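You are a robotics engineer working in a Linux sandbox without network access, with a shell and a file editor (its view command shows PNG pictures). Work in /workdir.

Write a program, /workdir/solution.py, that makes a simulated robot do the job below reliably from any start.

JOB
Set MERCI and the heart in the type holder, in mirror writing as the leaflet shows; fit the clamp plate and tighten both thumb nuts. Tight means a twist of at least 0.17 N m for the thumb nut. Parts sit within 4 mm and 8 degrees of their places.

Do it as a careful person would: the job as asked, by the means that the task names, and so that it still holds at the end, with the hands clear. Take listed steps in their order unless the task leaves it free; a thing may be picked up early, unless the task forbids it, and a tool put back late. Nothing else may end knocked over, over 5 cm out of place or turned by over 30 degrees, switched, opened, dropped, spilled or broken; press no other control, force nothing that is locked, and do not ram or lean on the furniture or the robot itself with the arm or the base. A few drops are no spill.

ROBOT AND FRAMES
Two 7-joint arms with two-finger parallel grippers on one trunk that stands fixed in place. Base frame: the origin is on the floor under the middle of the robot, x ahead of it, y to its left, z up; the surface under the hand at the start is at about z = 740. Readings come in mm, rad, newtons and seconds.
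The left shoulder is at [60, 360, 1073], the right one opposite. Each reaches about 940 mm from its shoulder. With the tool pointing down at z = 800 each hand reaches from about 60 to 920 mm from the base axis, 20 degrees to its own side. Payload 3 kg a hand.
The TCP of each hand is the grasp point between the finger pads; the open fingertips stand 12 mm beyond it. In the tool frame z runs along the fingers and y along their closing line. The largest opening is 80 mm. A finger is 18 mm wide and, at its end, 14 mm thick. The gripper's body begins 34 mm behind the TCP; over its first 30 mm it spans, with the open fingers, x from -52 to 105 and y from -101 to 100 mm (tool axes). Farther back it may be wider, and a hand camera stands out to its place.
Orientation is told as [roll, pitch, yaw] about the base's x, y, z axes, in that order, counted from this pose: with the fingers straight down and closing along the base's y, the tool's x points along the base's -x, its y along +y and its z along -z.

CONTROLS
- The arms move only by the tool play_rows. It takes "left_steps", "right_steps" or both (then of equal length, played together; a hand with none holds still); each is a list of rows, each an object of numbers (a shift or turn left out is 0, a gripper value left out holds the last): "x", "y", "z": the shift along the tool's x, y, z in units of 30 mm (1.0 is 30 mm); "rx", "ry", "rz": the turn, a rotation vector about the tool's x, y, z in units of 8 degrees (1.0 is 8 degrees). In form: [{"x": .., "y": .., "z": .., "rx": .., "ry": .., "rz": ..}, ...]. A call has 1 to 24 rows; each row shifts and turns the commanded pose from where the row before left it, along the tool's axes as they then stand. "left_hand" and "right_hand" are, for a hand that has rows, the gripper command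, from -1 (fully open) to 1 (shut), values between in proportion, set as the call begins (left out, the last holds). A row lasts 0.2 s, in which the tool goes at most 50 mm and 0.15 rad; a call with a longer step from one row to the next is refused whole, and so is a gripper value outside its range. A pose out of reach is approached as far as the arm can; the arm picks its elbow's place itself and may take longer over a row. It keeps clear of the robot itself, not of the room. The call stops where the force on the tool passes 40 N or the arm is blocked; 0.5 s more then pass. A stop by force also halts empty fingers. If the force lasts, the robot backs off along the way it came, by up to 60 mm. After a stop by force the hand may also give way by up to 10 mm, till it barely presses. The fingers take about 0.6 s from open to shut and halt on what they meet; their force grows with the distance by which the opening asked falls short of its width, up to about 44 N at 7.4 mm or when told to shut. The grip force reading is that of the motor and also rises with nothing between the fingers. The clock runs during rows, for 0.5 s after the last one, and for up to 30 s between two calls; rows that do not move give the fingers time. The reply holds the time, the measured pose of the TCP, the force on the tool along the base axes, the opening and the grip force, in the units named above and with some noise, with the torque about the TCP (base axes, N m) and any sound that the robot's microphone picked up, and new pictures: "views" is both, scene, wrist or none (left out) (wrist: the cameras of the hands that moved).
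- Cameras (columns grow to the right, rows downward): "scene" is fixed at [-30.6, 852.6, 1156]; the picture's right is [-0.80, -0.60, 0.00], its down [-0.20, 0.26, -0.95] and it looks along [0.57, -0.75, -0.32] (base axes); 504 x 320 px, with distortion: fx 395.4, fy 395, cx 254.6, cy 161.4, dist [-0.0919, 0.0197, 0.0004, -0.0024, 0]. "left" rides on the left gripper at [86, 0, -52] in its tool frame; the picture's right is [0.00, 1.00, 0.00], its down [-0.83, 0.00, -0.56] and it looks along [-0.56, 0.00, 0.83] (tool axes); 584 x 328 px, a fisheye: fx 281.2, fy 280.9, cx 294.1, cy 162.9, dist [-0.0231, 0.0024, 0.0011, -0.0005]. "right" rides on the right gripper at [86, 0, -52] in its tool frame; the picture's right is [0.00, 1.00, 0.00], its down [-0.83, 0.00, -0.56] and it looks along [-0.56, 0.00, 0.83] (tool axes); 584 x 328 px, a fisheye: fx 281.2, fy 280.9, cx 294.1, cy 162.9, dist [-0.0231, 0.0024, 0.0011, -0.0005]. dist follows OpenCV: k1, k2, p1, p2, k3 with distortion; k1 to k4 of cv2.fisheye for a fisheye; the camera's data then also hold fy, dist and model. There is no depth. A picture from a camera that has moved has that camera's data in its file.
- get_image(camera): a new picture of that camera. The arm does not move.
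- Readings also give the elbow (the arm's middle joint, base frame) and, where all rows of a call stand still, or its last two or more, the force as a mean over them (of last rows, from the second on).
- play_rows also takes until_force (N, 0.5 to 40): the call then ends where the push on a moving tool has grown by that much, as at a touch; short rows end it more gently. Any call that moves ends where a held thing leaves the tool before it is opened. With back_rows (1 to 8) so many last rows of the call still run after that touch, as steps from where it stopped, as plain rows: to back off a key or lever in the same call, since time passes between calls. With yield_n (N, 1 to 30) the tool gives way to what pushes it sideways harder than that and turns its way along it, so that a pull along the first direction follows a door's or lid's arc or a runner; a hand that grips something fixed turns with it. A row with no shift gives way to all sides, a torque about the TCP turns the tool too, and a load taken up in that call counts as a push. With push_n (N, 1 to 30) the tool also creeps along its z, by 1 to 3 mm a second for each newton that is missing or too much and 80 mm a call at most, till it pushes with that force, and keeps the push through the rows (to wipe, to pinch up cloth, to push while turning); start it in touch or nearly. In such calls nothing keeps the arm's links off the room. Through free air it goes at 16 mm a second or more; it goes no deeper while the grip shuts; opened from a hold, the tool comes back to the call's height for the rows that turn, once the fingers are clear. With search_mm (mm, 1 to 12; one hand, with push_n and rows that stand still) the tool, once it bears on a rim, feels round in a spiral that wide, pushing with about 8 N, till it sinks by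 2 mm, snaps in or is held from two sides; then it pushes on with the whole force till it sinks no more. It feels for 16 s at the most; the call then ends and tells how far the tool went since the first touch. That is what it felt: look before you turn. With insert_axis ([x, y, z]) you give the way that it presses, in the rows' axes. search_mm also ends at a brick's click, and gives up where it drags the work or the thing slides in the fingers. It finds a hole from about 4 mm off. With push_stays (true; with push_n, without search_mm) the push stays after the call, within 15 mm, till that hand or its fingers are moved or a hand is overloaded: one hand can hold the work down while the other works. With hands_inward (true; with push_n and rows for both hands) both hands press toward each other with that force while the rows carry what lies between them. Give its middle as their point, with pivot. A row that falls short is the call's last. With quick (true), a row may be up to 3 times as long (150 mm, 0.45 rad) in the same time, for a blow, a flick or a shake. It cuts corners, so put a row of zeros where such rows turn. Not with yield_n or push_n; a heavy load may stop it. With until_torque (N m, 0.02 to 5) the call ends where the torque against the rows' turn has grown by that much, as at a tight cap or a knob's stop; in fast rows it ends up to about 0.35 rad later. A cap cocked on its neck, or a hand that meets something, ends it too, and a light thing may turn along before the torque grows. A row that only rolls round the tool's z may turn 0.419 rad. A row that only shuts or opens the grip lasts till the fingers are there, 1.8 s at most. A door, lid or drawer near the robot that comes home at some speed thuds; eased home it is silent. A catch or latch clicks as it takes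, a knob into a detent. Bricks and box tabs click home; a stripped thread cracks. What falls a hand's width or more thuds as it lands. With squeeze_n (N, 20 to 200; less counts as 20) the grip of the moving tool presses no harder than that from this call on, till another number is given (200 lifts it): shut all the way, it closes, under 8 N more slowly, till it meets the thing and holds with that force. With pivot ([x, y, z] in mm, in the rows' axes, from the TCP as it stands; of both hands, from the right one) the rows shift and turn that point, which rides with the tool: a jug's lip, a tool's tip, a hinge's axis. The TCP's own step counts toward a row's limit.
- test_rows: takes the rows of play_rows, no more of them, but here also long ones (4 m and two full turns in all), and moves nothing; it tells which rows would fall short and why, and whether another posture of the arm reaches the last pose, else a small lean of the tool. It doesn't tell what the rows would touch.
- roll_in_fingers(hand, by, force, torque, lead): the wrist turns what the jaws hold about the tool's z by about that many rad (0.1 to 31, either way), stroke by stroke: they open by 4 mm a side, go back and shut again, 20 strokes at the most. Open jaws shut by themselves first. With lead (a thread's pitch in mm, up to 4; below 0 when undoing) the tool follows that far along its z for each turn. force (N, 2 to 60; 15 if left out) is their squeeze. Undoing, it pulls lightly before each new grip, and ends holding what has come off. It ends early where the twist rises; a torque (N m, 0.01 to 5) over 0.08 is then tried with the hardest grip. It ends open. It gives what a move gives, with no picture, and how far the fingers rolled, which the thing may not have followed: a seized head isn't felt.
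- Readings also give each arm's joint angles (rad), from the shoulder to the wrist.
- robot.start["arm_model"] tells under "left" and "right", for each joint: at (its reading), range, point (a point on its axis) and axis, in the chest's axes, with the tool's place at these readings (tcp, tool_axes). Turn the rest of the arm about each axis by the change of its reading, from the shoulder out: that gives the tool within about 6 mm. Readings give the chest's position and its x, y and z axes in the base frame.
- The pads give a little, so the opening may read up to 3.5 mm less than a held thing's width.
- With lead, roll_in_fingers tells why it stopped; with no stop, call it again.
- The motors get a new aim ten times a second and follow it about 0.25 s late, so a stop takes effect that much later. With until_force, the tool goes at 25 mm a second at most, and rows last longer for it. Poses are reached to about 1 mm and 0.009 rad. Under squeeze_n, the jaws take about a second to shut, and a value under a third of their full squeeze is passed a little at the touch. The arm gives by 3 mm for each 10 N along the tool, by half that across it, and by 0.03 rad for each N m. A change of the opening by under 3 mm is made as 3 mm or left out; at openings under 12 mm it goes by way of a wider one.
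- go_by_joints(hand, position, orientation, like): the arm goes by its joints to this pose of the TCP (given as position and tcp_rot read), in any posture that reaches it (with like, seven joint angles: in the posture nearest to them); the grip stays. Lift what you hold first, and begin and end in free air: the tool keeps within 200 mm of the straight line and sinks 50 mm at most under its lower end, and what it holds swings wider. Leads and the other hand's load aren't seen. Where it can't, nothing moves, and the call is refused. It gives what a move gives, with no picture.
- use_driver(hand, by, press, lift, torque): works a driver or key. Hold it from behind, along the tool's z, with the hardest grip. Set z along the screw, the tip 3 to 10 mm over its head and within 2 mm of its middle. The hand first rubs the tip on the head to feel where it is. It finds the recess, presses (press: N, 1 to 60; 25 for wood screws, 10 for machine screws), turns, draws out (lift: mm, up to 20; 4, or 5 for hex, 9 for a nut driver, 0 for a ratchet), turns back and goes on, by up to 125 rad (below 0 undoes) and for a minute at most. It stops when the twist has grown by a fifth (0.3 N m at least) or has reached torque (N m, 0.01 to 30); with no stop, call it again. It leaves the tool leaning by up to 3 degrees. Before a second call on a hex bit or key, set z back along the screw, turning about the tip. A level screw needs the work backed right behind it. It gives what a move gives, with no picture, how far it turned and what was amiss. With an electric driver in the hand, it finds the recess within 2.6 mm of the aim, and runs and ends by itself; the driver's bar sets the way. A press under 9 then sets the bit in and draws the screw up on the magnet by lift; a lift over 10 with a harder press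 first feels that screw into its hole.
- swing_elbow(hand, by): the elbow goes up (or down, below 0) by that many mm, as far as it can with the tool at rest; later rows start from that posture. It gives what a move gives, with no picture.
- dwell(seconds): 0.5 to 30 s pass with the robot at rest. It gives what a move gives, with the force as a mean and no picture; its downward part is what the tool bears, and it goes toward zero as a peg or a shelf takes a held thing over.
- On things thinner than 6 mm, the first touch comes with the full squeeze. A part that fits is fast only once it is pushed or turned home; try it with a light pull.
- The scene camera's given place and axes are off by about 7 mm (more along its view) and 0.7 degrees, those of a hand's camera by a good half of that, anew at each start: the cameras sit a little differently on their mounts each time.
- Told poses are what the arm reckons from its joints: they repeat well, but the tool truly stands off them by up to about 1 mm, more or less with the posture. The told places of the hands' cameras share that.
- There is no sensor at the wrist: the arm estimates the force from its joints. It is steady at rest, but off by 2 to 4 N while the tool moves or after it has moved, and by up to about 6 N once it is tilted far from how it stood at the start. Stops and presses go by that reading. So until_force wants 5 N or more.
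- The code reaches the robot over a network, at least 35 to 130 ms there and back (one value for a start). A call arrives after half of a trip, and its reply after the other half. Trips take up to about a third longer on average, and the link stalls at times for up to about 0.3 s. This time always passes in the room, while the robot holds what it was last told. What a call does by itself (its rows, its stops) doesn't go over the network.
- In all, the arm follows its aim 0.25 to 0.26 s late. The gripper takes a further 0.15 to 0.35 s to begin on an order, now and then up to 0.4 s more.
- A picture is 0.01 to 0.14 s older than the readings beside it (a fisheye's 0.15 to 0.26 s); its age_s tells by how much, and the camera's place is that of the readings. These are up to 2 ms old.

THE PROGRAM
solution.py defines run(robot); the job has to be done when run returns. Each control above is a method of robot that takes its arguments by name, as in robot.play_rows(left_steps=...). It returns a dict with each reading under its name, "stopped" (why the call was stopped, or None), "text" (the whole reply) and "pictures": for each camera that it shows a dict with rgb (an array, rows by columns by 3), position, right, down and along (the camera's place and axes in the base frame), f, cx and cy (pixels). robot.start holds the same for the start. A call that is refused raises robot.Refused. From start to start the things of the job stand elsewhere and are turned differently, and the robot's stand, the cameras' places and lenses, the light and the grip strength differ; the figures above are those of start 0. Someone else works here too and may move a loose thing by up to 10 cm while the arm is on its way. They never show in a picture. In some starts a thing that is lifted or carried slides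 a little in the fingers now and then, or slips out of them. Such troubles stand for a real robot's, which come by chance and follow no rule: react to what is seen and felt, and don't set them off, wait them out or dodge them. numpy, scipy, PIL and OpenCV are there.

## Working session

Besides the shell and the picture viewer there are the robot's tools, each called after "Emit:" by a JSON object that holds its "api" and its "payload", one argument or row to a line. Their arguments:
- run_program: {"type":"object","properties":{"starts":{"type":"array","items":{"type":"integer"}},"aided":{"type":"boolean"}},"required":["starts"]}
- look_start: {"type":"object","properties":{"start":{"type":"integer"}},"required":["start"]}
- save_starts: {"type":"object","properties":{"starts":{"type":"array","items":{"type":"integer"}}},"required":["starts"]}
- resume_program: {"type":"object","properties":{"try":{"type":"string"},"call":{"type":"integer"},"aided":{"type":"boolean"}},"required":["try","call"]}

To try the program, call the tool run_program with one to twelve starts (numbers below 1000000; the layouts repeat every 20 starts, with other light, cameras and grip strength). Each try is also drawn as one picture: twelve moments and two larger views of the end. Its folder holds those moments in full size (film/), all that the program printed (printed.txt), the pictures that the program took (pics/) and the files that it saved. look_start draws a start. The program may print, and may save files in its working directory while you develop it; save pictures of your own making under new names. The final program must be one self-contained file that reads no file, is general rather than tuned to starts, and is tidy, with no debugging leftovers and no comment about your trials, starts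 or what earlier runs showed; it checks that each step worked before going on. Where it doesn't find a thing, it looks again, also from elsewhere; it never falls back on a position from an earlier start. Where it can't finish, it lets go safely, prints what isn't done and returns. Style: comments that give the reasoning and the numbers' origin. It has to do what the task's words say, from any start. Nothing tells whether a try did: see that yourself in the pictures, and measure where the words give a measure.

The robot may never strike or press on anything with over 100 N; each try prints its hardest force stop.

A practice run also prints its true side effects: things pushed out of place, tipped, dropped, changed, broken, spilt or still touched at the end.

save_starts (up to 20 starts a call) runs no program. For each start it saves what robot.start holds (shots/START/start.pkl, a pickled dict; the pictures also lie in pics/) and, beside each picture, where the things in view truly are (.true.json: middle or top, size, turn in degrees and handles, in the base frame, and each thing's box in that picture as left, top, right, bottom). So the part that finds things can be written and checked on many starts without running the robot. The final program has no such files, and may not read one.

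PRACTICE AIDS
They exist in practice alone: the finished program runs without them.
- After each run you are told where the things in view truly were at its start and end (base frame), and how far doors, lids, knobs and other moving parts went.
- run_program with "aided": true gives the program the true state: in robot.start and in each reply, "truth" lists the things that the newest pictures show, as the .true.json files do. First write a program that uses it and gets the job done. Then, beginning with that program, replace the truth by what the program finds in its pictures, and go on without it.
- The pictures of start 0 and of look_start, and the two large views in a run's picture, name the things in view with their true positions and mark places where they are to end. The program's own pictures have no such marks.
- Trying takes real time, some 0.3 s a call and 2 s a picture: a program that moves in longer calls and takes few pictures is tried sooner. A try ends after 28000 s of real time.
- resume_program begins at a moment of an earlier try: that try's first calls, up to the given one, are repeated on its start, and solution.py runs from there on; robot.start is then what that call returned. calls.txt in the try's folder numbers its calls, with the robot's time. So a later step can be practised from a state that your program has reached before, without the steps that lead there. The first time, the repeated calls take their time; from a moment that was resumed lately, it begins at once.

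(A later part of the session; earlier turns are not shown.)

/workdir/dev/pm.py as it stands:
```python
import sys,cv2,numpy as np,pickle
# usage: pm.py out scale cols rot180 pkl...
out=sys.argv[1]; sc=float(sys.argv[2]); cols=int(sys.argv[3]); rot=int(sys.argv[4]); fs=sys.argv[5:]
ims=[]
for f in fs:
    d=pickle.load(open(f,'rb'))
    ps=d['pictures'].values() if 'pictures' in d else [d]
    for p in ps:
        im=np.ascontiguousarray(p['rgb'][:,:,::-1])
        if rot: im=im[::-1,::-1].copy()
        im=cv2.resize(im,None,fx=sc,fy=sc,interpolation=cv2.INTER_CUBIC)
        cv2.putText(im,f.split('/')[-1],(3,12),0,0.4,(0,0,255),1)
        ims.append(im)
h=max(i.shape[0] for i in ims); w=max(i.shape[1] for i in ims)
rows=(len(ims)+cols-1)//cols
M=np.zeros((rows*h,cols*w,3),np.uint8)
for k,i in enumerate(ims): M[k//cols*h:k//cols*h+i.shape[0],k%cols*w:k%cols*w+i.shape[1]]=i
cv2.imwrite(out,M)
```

View /workdir/pics/m1.png

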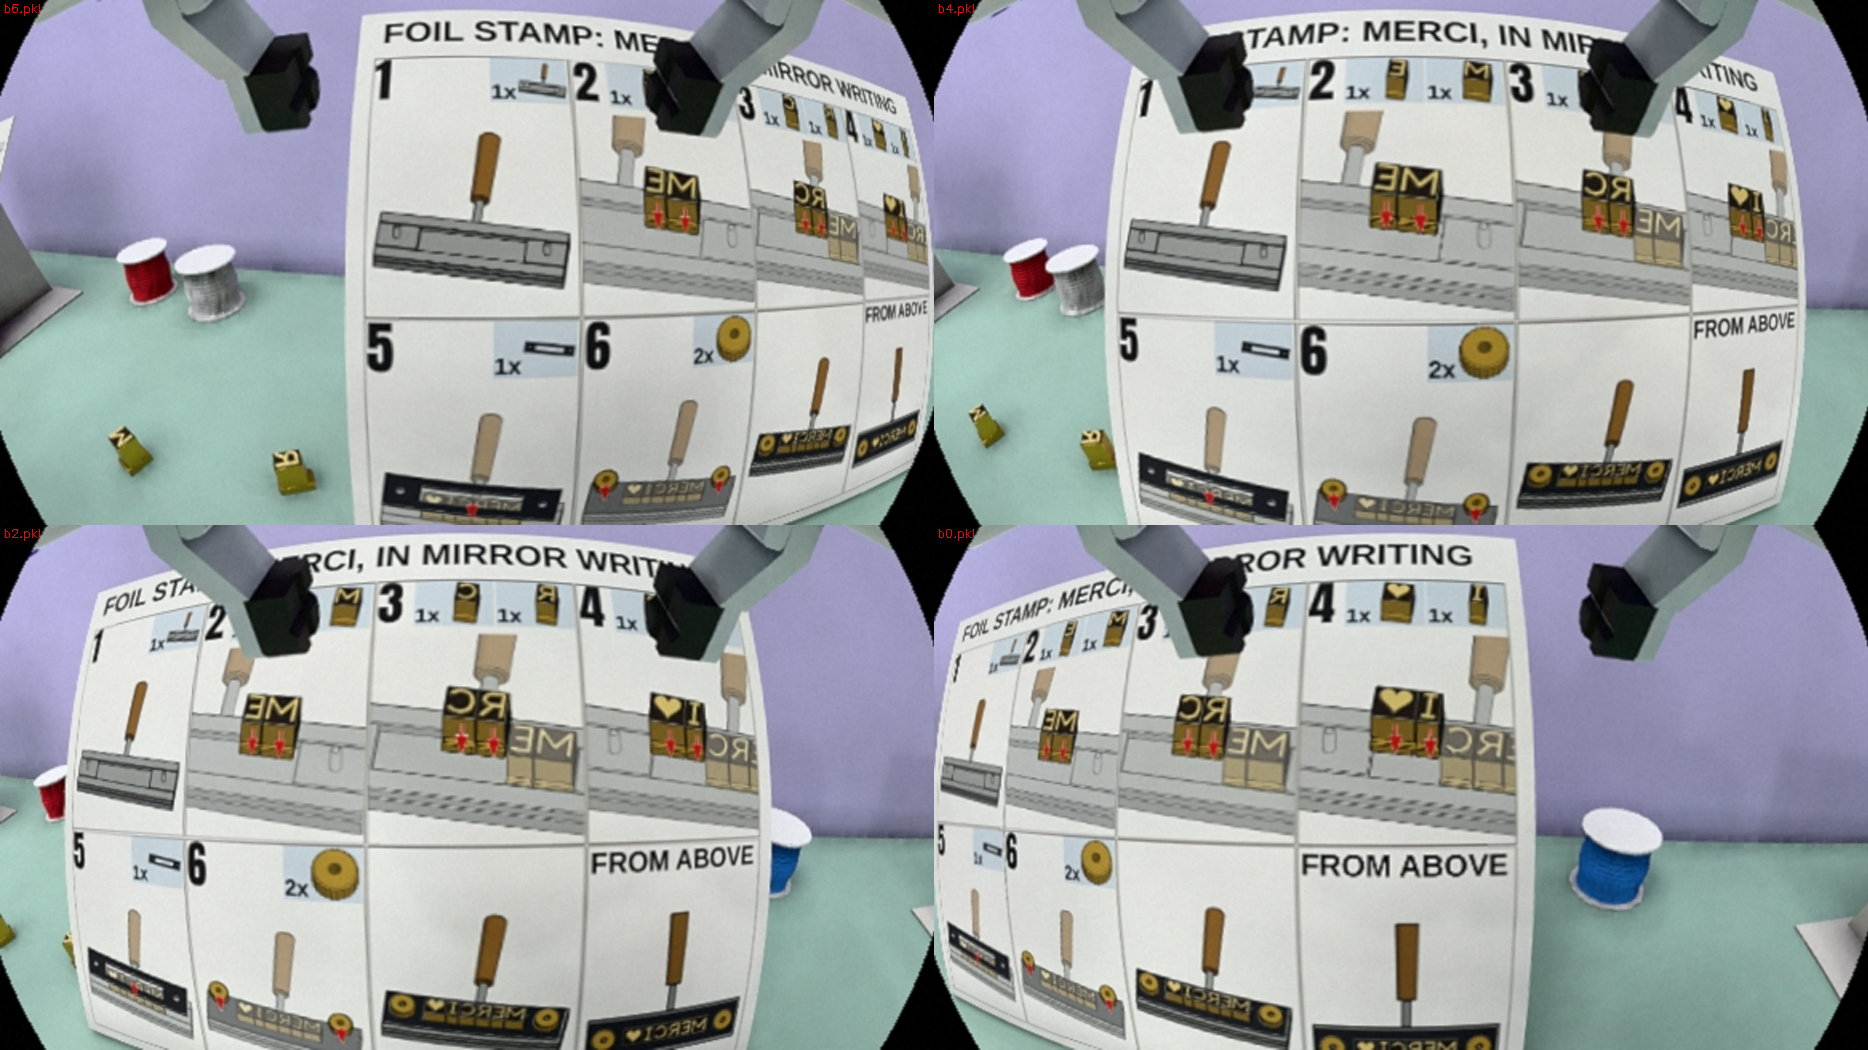

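View /workdir/pics/m2.png

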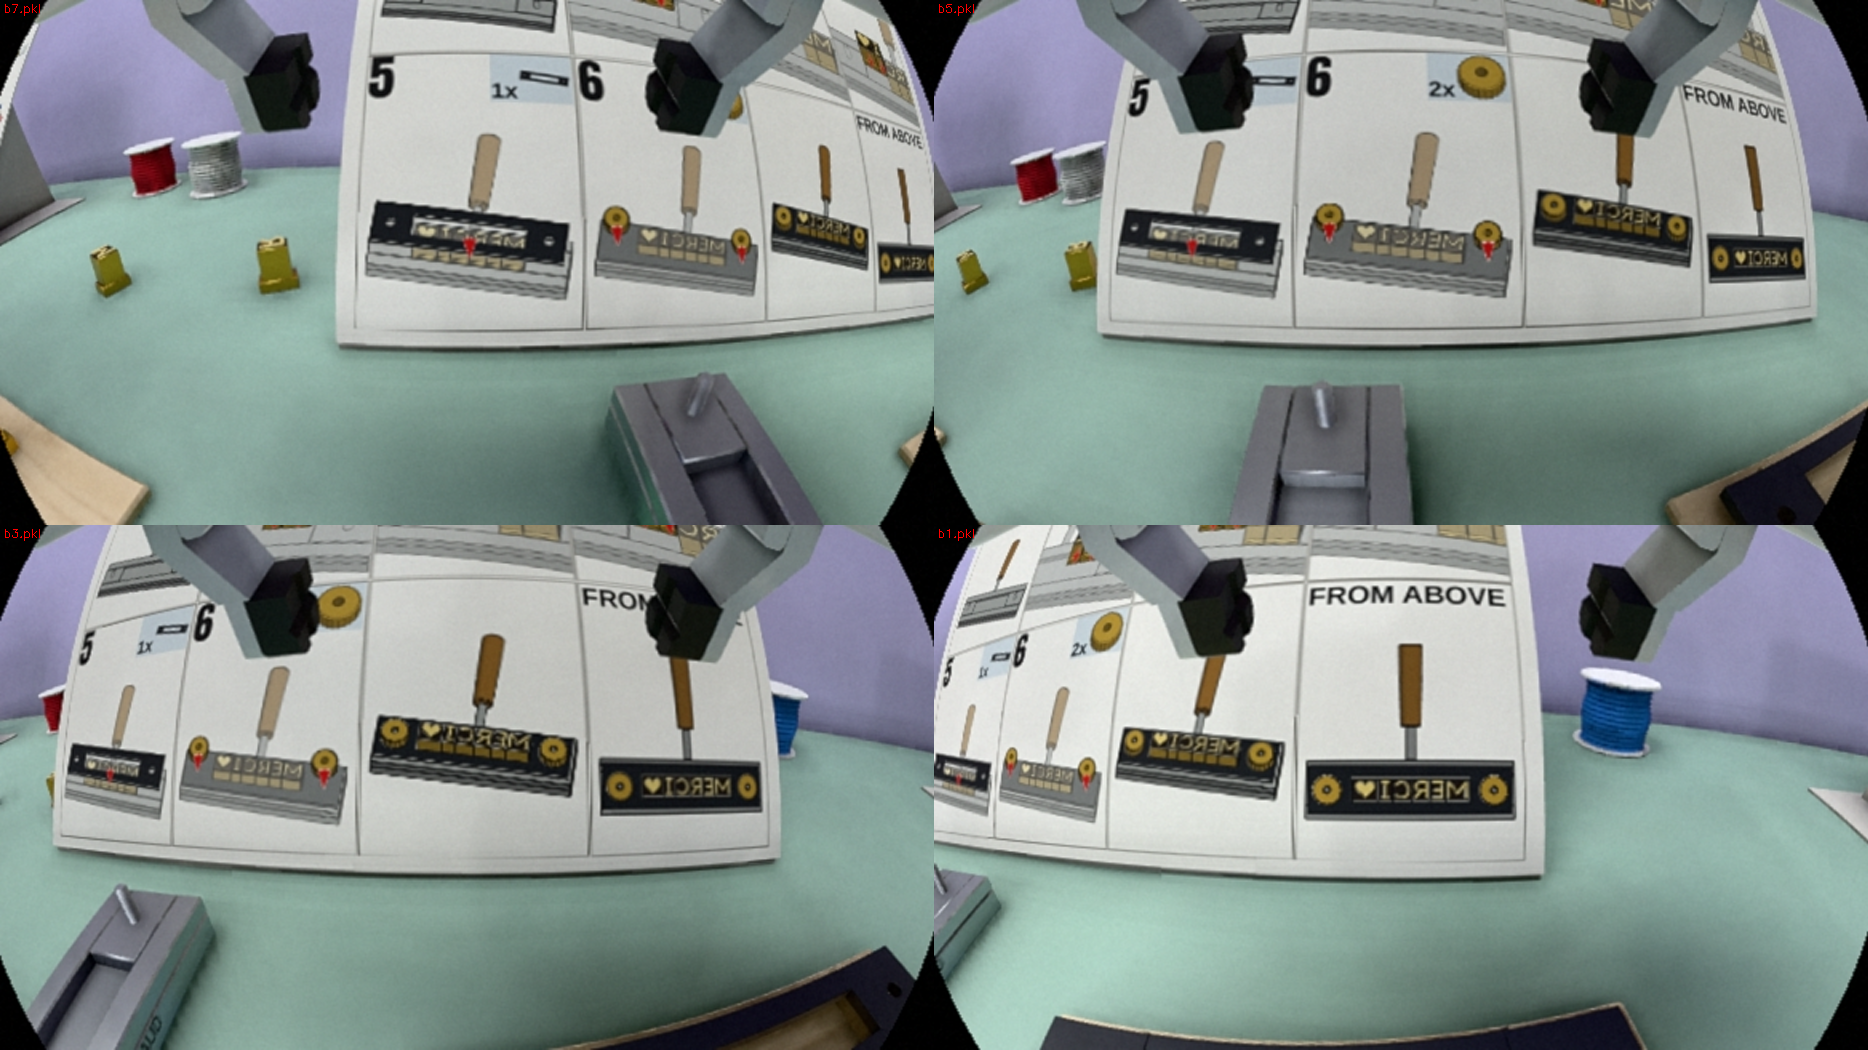

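View /workdir/pics/m3.png

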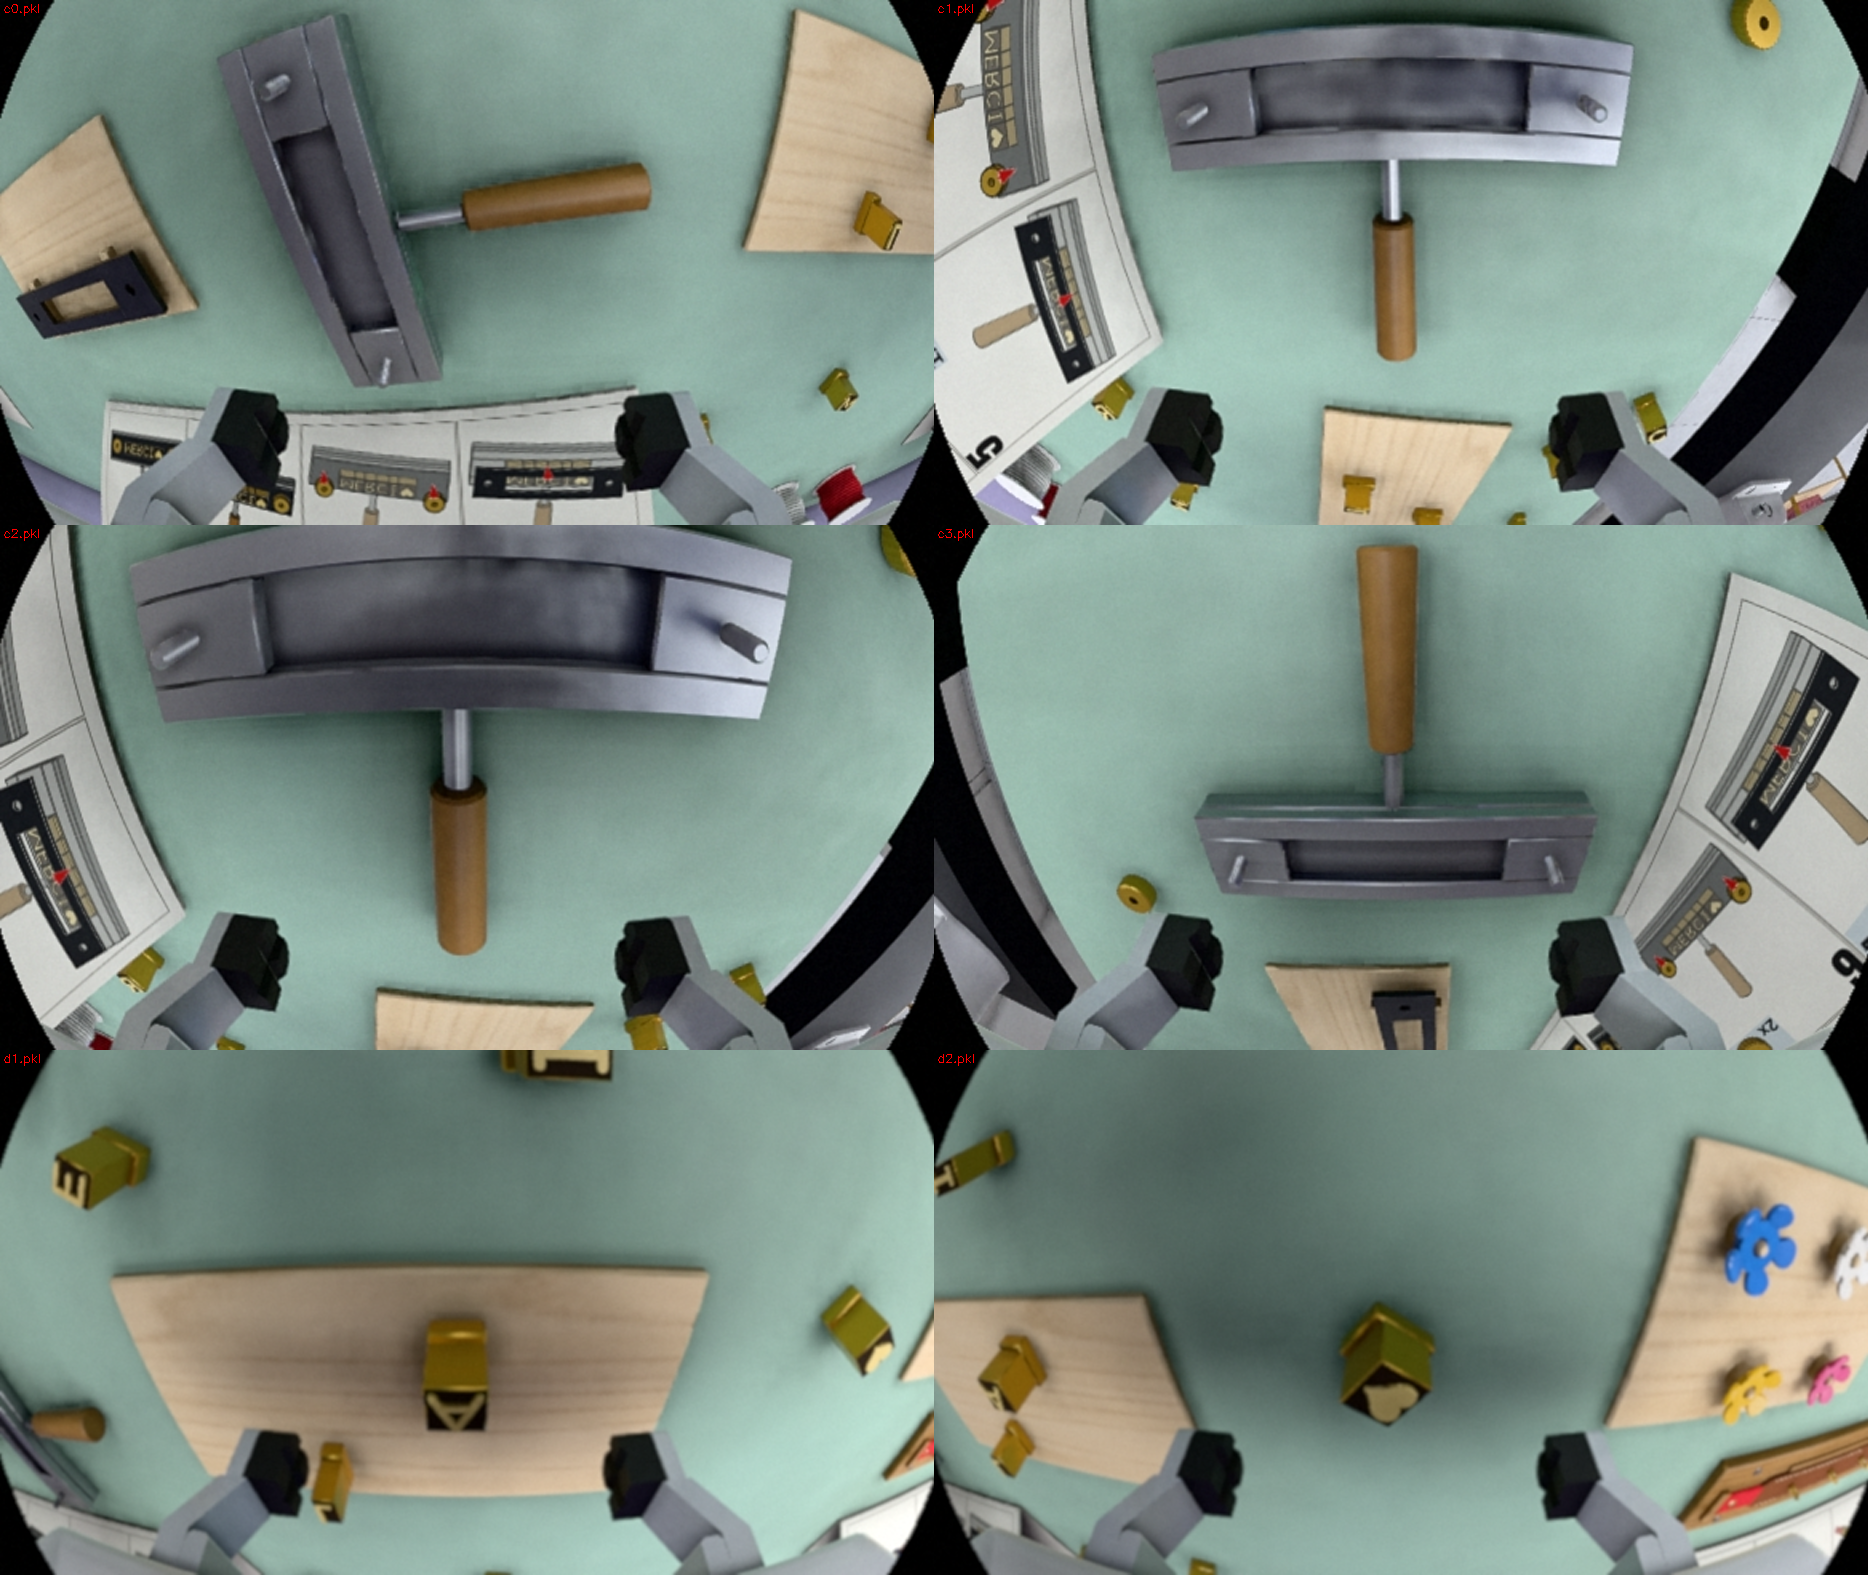

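```bash
cd /workdir; cat > dev/base.py <<'E'
import numpy as np, cv2, pickle, math
from scipy.spatial.transform import Rotation as Rot
R0=np.diag([-1.,1.,-1.])
def rpy2R(r): return Rot.from_euler('xyz',r).as_matrix()@R0
def R2rpy(R): return Rot.from_matrix(R@R0).as_euler('xyz')
def Rz(a): return Rot.from_euler('z',a).as_matrix()
def Ry(a): return Rot.from_euler('y',a).as_matrix()
def Rx(a): return Rot.from_euler('x',a).as_matrix()
def down(yaw,pitch=0,roll=0): return Rz(yaw)@Ry(pitch)@Rx(roll)@R0
CAM=np.array([86.,0,-52]); CAMDIR=np.array([-0.563,0,0.8265])
rad=np.radians
class Arm:
    def __init__(s,robot,side):
        s.robot=robot; s.side=side; s.last=robot.start; s.n=0
        s.p,s.R=s.pose(); s.ang=R2rpy(s.R)[::-1].copy()
    def pose(s):
        return np.array(s.last[s.side+'_position']),rpy2R(s.last[s.side+'_tcp_rot'])
    def play(s,rows,grip=None,**kw):
        for i in range(0,len(rows),24):
            a={s.side+'_steps':rows[i:i+24]}
            if grip is not None: a[s.side+'_hand']=float(np.clip(1-grip/40,-1,1))
            k=dict(kw)
            if i+24<len(rows): k.pop('views',None)
            s.last=s.robot.play_rows(**a,**k)
            if s.last['stopped']: print('stopped',s.last['stopped']); break
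            for key in s.last:
                if 'reach' in key: print(key,s.last[key])
        return s.last
    def move(s,p,ang,step=45.,turn=0.13,still=0,**kw):
        p=np.array(p,float); ang=rad(np.array(list(ang)+[0]*(3-len(ang)),float))
        n=max(1,int(np.ceil(np.linalg.norm(p-s.p)/step)),int(np.ceil(np.linalg.norm(ang-s.ang)/turn)))
        rows=[];p0=s.p;a0=s.ang
        for i in range(1,n+1):
            q=p0+(p-p0)*i/n; R=down(*(a0+(ang-a0)*i/n))
            d=s.R.T@(q-s.p)/30; r=Rot.from_matrix(s.R.T@R).as_rotvec()/rad(8)
            rows.append({k:float(v) for k,v in zip(('x','y','z','rx','ry','rz'),np.r_[d,r])})
            s.p,s.R=q,R
        s.ang=ang
        r=s.play(rows+[{}]*still,**kw)
        p1,Rb=s.pose()
        print(s.side,'to',np.round(p,1),'err',np.round(p1-p,1),np.round(np.degrees(Rot.from_matrix(Rb@R.T).as_rotvec()),2),'t',r['t'],'F',r[s.side+'_ft_force'],'q',r[s.side+'_joint angles'])
        return r
    def look(s,target,dist,ang,name,off=0,**kw):
        R=down(*rad(ang))
        d=Ry(-rad(off))@CAMDIR
        p=np.array(target)-R@(CAM+dist*d)
        return s.shot(p,ang,name,**kw)
    def shot(s,p,ang,name,**kw):
        r=s.move(p,ang,still=2,views='wrist',**kw)
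        pickle.dump(r,open(name+'.pkl','wb'))
        return r
E
cat > dev/ex2.py <<'E'
def run(robot):
    L=Arm(robot,'left'); Rr=Arm(robot,'right')
    # settling test
    Rr.move([500,-150,900],[0])
    for i in range(3): Rr.move([500,-150,900],[0],still=3)
    for i in range(1,7): Rr.move([500+0.3*i,-150,900],[0])
    for i in range(5,-3,-1): Rr.move([500+0.3*i,-150,900],[0])
    for i in range(1,5): Rr.move([500,-150+0.5*i,900],[0])
    for i in range(1,5): Rr.move([500,-150,900-0.5*i],[0])
    H=np.array([553,-63,760.])
    k=0
    for ang,dist in (([10,34],200),([10,0],200),([55,10],190),([100,34],150),([100,0],170),([145,10],190),([190,20],200),([100,-15],200),([-35,10],190),([-80,34],150),([-80,0],170),([-80,-15],200)):
        Rr.look(H,dist,ang,'h%d'%k);k+=1
    for j,sx in enumerate((-60,60)):
        T=H+Rz(rad(10))@np.array([sx,0,0])
        Rr.look(T,135,[-80,25],'h%d'%k);k+=1
        Rr.look(T,135,[10,10],'h%d'%k);k+=1
    Rr.move([520,-200,900],[0])
    P=np.array([595,-258,759.]);k=0
    for ang,dist in (([13,34],170),([13,0],160),([13,-15],190),([-50,10],180),([70,10],180),([110,10],200)):
        Rr.look(P,dist,ang,'p%d'%k);k+=1
    Rr.move([450,-240,880],[0])
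    N=np.array([408,-244,751.]);k=0
    for ang,dist in (([0,34],120),([0,0],120),([0,-10],150),([90,0],120),([180,0],120)):
        Rr.look(N,dist,ang,'n%d'%k);k+=1
    Rr.move([450,-240,900],[0])
    for nm,S,y in (('I',[383,284,765],-177),('H',[465,426,765],-38),('C',[352,106,765],37),('E',[400,152,765],-31),('M',[687,282,765],74),('A',[474,261,771],-90),('L',[536,209,771],-90)):
        S=np.array(S,float);k=0
        y=(y+90)%180-90
        L.move([S[0],S[1],860],[0])
        for ang,dist in (([0,34],120),([y,0],125),([y-90,0],125)) + ((([y+90,0],125),([y-180,0],125)) if nm=='I' else ()):
            L.look(S,dist,ang,'s%s%d'%(nm,k));k+=1
        L.move(L.p+[0,0,40],[0])
    L.look([714,151,765],200,[-20,10],'sR0')
    # look at the other hand
    L.move([450,150,950],[0]); Rr.move([450,-180,900],[0])
    L.shot([450,30,930],[-90,-55],'g0')
    Rr.move([450,-180,900],[90]);L.shot([450,30,930],[-90,-55],'g1')
    Rr.move([450,-180,900],[0],grip=20);L.shot([450,30,930],[-90,-55],'g2')
    Rr.shot([450,-180,900],[0],'f20',grip=20)
    Rr.shot([450,-180,900],[0],'f0',grip=0)
    Rr.shot([450,-180,900],[0],'f0',grip=0)
    print(Rr.last['text'])
E
cat dev/base.py dev/ex2.py > solution.py
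```

```text
(no output)
```

Emit:
{"api": "run_program", "payload": {
  "starts": [1],
  "aided": true
}}

```text
start 1: the program ran to its end; ended at 247 s after 109 calls; force stops 0; side effects: none; picture: runs/004_start1/film.png
truly, at the start (base frame, mm): type holder middle [544.0, -11.0, 757.0], turned 10.0 degrees; heart stamp middle [465.0, 426.0, 754.0], turned -38.0 degrees; letter i stamp middle [383.0, 284.0, 754.0], turned -177.0 degrees; letter c stamp middle [352.0, 106.0, 754.0], turned 37.0 degrees; letter r stamp middle [714.0, 151.0, 754.0], turned -150.0 degrees; letter e stamp middle [400.0, 152.0, 754.0], turned -31.0 degrees; letter m stamp middle [687.0, 282.0, 754.0], turned 74.0 degrees; clamp plate middle [595.0, -258.0, 756.0], turned -77.0 degrees; thumb nut middle [408.0, -134.0, 746.0], turned -173.0 degrees; thumb nut middle [408.0, -244.0, 746.0], turned -163.0 degrees; letter a stamp middle [474.0, 261.0, 760.0], turned -90.0 degrees; leaflet middle [785.0, -104.0, 873.0], turned -82.0 degrees; letter l stamp middle [536.0, 209.0, 760.0], turned -90.0 degrees; type board middle [505.0, 235.0, 743.0], turned -90.0 degrees; clamp rest middle [566.0, -265.0, 747.0], turned -77.0 degrees; small flower middle [417.0, 543.0, 758.0], turned -56.0 degrees
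truly, at the end (base frame, mm): type holder middle [544.0, -11.0, 757.0], turned 10.0 degrees; heart stamp middle [465.0, 426.0, 754.0], turned -38.0 degrees; letter i stamp middle [383.0, 284.0, 754.0], turned -177.0 degrees; letter c stamp middle [352.0, 106.0, 754.0], turned 37.0 degrees; letter r stamp middle [714.0, 151.0, 754.0], turned -150.0 degrees; letter e stamp middle [400.0, 152.0, 754.0], turned -31.0 degrees; letter m stamp middle [687.0, 282.0, 754.0], turned 74.0 degrees; clamp plate middle [595.0, -258.0, 756.0], turned -77.0 degrees; thumb nut middle [408.0, -134.0, 746.0], turned -173.0 degrees; thumb nut middle [408.0, -244.0, 746.0], turned -163.0 degrees; clamp rest middle [566.0, -265.0, 747.0], turned -77.0 degrees; letter l stamp middle [536.0, 209.0, 760.0], turned -90.0 degrees; type board middle [505.0, 235.0, 743.0], turned -90.0 degrees; letter a stamp middle [474.0, 261.0, 760.0], turned -90.0 degrees; leaflet middle [785.0, -104.0, 873.0], turned -82.0 degrees; small bead middle [478.0, -529.0, 754.0], turned -90.0 degrees
7, 2.426, -0.557, 0.583, 0.714]
left to [707.9 153.2 881.2] err [-0.4  0.2  0.3] [0.21 0.26 0.5 ] t 226.5 F [0.3, 0.1, 0.9] q [-0.267, 0.902, 0.794, 1.447, -0.627, 1.253, 0.297]
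left to [450. 150. 950.] err [ 0.1 -0.4  0.4] [-0.23  0.    0.  ] t 228.8 F [-0.4, -0.8, -0.5] q [-1.456, 0.326, 1.927, 2.541, -0.443, 0.766, 0.819]
right to [ 450. -180.  900.] err [0.2 0.  0.8] [-0.23 -0.17 -0.  ] t 229.8 F [-0.9, -1.2, -2.1] q [-0.339, -0.054, 0.784, 2.628, 0.061, 0.55, 0.391]
left to [450.  30. 930.] err [ 0.  -0.4  0.6] [0.11 0.3  0.08] t 233.8 F [0.2, -1.4, -1.3] q [-1.011, 1.22, 1.272, 2.527, -1.115, 0.18, -0.531]
right to [ 450. -180.  900.] err [0.5 0.2 0.5] [0.11 0.11 0.01] t 237.0 F [2.1, -0.3, -0.7] q [-0.23, -0.045, 0.67, 2.628, 0.059, 0.55, -1.182]
left to [450.  30. 930.] err [ 0.  -0.6  0.6] [0.11 0.3  0.08] t 238.2 F [0.3, -1.5, -1.3] q [-1.009, 1.22, 1.272, 2.527, -1.115, 0.18, -0.531]
right to [ 450. -180.  900.] err [ 0.5 -0.5  0.8] [-0.12 -0.23 -0.4 ] t 241.4 F [-1.9, 0.0, -0.6] q [-0.264, -0.051, 0.703, 2.63, 0.058, 0.546, 0.398]
left to [450.  30. 930.] err [ 0.  -0.6  0.6] [0.11 0.3  0.08] t 242.7 F [0.2, -1.5, -1.2] q [-1.009, 1.22, 1.272, 2.527, -1.115, 0.18, -0.531]
right to [ 450. -180.  900.] err [ 0.5 -0.4  0.8] [-0.11 -0.17 -0.23] t 243.9 F [-1.8, 0.1, -0.5] q [-0.262, -0.051, 0.703, 2.63, 0.058, 0.548, 0.394]
right to [ 450. -180.  900.] err [ 0.5 -0.4  0.8] [-0.11 -0.17 -0.23] t 245.5 F [-1.9, 0.2, -0.7] q [-0.262, -0.051, 0.703, 2.63, 0.058, 0.548, 0.394]
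right to [ 450. -180.  900.] err [ 0.5 -0.4  0.8] [-0.11 -0.17 -0.23] t 246.7 F [-2.0, 0.0, -0.5] q [-0.262, -0.051, 0.703, 2.63, 0.058, 0.548, 0.394]
t: 246.7
left_position: [450.0, 29.4, 930.6]
left_tcp_rot: [-0.009, -0.958, -1.562]
left_ft_force: [0.4, -1.5, -1.1]
left_mean force: [0.3, -1.45, -1.2]
left_moment: [-0.07, 0.49, -0.27]
left_finger_gap: 79.9
left_finger_force: 0.0
left_joint angles: [-1.009, 1.22, 1.272, 2.527, -1.115, 0.18, -0.531]
left_elbow: [289.1, 576.0, 1159.1]
right_position: [450.5, -180.4, 900.8]
right_tcp_rot: [-0.002, -0.003, -0.004]
right_ft_force: [-2.0, 0.0, -0.5]
right_mean force: [-1.99, 0.06, -0.56]
right_moment: [-0.03, -0.17, -0.02]
right_finger_gap: 0.0
right_finger_force: 30.5
right_joint angles: [-0.262, -0.051, 0.703, 2.63, 0.058, 0.548, 0.394]
right_elbow: [119.0, -321.0, 1392.0]
right joints allow a turn about the tool's z of: [2.443, -4.014]
chest position: [0.0, 0.2, 1072.9]
chest axes: [[1.0, 0.0, 0.0], [0.0, 1.0, 0.0], [0.0, 0.0, 1.0]]
```

```bash
cd /workdir; cut -c1-125 runs/004_start1/printed.txt | head -30
```

```text
right to [ 500. -150.  900.] err [-0.3 -0.2  0.1] [ 0.   -0.17  0.  ] t 1.4 F [0.3, 0.2, -2.1] q [0.295, 0.106, 0.148, 2.442,
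right to [ 500. -150.  900.] err [ 0.1 -0.2  0.5] [0. 0. 0.] t 2.8 F [0.7, 0.5, -2.8] q [0.293, 0.106, 0.148, 2.438, -0.028, 
right to [ 500. -150.  900.] err [ 0.1 -0.2  0.5] [0. 0. 0.] t 4.2 F [0.6, 0.5, -2.9] q [0.295, 0.106, 0.148, 2.438, -0.028, 
right to [ 500. -150.  900.] err [ 0.1 -0.2  0.5] [0. 0. 0.] t 5.6 F [0.6, 0.6, -3.0] q [0.293, 0.106, 0.148, 2.438, -0.028, 
right to [ 500.3 -150.   900. ] err [-0.2 -0.2  0.5] [0. 0. 0.] t 6.4 F [0.7, 0.6, -2.9] q [0.293, 0.106, 0.148, 2.438, -0.02
right to [ 500.6 -150.   900. ] err [-0.5 -0.2  0.5] [0. 0. 0.] t 7.2 F [0.7, 0.5, -3.0] q [0.293, 0.106, 0.148, 2.438, -0.02
right to [ 500.9 -150.   900. ] err [0.  0.4 0.3] [0. 0. 0.] t 8.0 F [0.1, 0.9, -2.5] q [0.295, 0.11, 0.148, 2.435, -0.028, 0
right to [ 501.2 -150.   900. ] err [ 0.5 -0.2  0.4] [0. 0. 0.] t 8.8 F [-0.1, 1.1, -2.7] q [0.293, 0.11, 0.148, 2.433, -0.02
right to [ 501.5 -150.   900. ] err [ 0.2 -0.2  0.4] [0. 0. 0.] t 9.6 F [0.0, 1.1, -2.6] q [0.293, 0.11, 0.148, 2.435, -0.028
right to [ 501.8 -150.   900. ] err [-0.1 -0.2  0.4] [0. 0. 0.] t 10.4 F [-0.2, 1.0, -2.5] q [0.293, 0.11, 0.148, 2.435, -0.0
right to [ 501.5 -150.   900. ] err [ 0.2 -0.2  0.4] [0. 0. 0.] t 11.2 F [-0.1, 0.9, -2.6] q [0.293, 0.11, 0.148, 2.435, -0.0
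right to [ 501.2 -150.   900. ] err [ 0.5 -0.2  0.4] [0. 0. 0.] t 12.0 F [-0.1, 0.9, -2.6] q [0.293, 0.11, 0.148, 2.435, -0.0
right to [ 500.9 -150.   900. ] err [ 0.8 -0.2  0.4] [0. 0. 0.] t 12.8 F [0.1, 1.0, -2.6] q [0.293, 0.11, 0.148, 2.435, -0.02
right to [ 500.6 -150.   900. ] err [0.3 0.5 0.3] [0. 0. 0.] t 13.7 F [0.0, 1.1, -3.2] q [0.295, 0.11, 0.148, 2.435, -0.028, 
right to [ 500.3 -150.   900. ] err [ 0.  -0.2  0.6] [0. 0. 0.] t 14.5 F [-0.3, 1.2, -2.8] q [0.295, 0.106, 0.148, 2.438, -0.
right to [ 500. -150.  900.] err [ 0.4 -0.2  0.7] [0. 0. 0.] t 15.3 F [-0.2, 1.2, -3.0] q [0.295, 0.106, 0.148, 2.438, -0.028
right to [ 499.7 -150.   900. ] err [ 0.6 -0.3  0.6] [0. 0. 0.] t 16.1 F [-0.1, 1.1, -3.0] q [0.295, 0.106, 0.148, 2.438, -0.
right to [ 499.4 -150.   900. ] err [ 0.9 -0.2  0.7] [0. 0. 0.] t 17.0 F [-0.4, 1.2, -2.9] q [0.295, 0.106, 0.148, 2.438, -0.
right to [ 500.  -149.5  900. ] err [ 0.3 -0.7  0.6] [0. 0. 0.] t 17.8 F [-0.3, 1.0, -3.0] q [0.295, 0.106, 0.148, 2.438, -0.
right to [ 500. -149.  900.] err [-0.1  0.2  0.4] [0. 0. 0.] t 18.7 F [-0.2, 0.7, -2.9] q [0.295, 0.108, 0.15, 2.436, -0.028,
right to [ 500.  -148.5  900. ] err [-0.1 -0.3  0.3] [0. 0. 0.] t 19.5 F [-0.3, 0.6, -3.0] q [0.295, 0.108, 0.15, 2.436, -0.0
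right to [ 500. -148.  900.] err [ 0.9 -0.2  0.4] [0. 0. 0.] t 20.3 F [-0.1, 0.2, -2.7] q [0.297, 0.11, 0.15, 2.433, -0.03, 0
right to [ 500.  -150.   899.5] err [ 0.1 -0.1 -0.2] [0. 0. 0.] t 21.1 F [0.2, 1.0, -2.4] q [0.295, 0.11, 0.148, 2.438, -0.02
right to [ 500. -150.  899.] err [ 0.1 -0.1  0.4] [0. 0. 0.] t 22.0 F [0.2, 1.0, -2.4] q [0.295, 0.11, 0.148, 2.438, -0.028, 
right to [ 500.  -150.   898.5] err [ 0.  -0.2 -0.2] [0. 0. 0.] t 22.8 F [-0.2, 0.3, -2.1] q [0.295, 0.112, 0.148, 2.438, -0.
right to [ 500. -150.  898.] err [ 0.  -0.2  0.4] [0. 0. 0.] t 23.6 F [-0.3, 0.4, -2.2] q [0.295, 0.112, 0.148, 2.438, -0.03,
right to [593.7 -55.8 868.8] err [-0.2  0.7  0.1] [ 0.17  0.12 -0.16] t 25.6 F [0.1, -3.6, -0.8] q [0.323, 0.815, 0.195, 1.35
right to [526.8 -67.6 873.3] err [-0.   0.1  0.4] [-0.27  0.19 -0.03] t 27.6 F [0.5, -2.0, -0.5] q [0.387, 0.318, 0.169, 2.21
right to [551.6 -65.  867.1] err [ 0.2 -0.   0.3] [-0.    0.14 -0.13] t 30.0 F [-1.7, -1.9, -0.4] q [0.311, 0.452, 0.255, 1.9
right to [545.8 -22.1 818.8] err [0.4 0.5 0.1] [-0.07  0.18  0.08] t 32.5 F [0.0, -0.1, -1.2] q [0.545, 0.689, 0.223, 1.751, 
```

```bash
cd /workdir; r=runs/004_start1; grep -n -i "reach\|stopped" $r/printed.txt; python3 dev/pm.py pics/m1.png 1.6 2 0 $r/h{12,13,14,15,7,11}.pkl; python3 dev/pm.py pics/m2.png 1.6 2 0 $r/p{0,2,3,4}.pkl $r/n{0,2}.pkl;python3 dev/pm.py pics/m3.png 1.6 2 1 $r/g{0,1,2}.pkl $r/f{20,0}.pkl
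```

```text
(no output)
```

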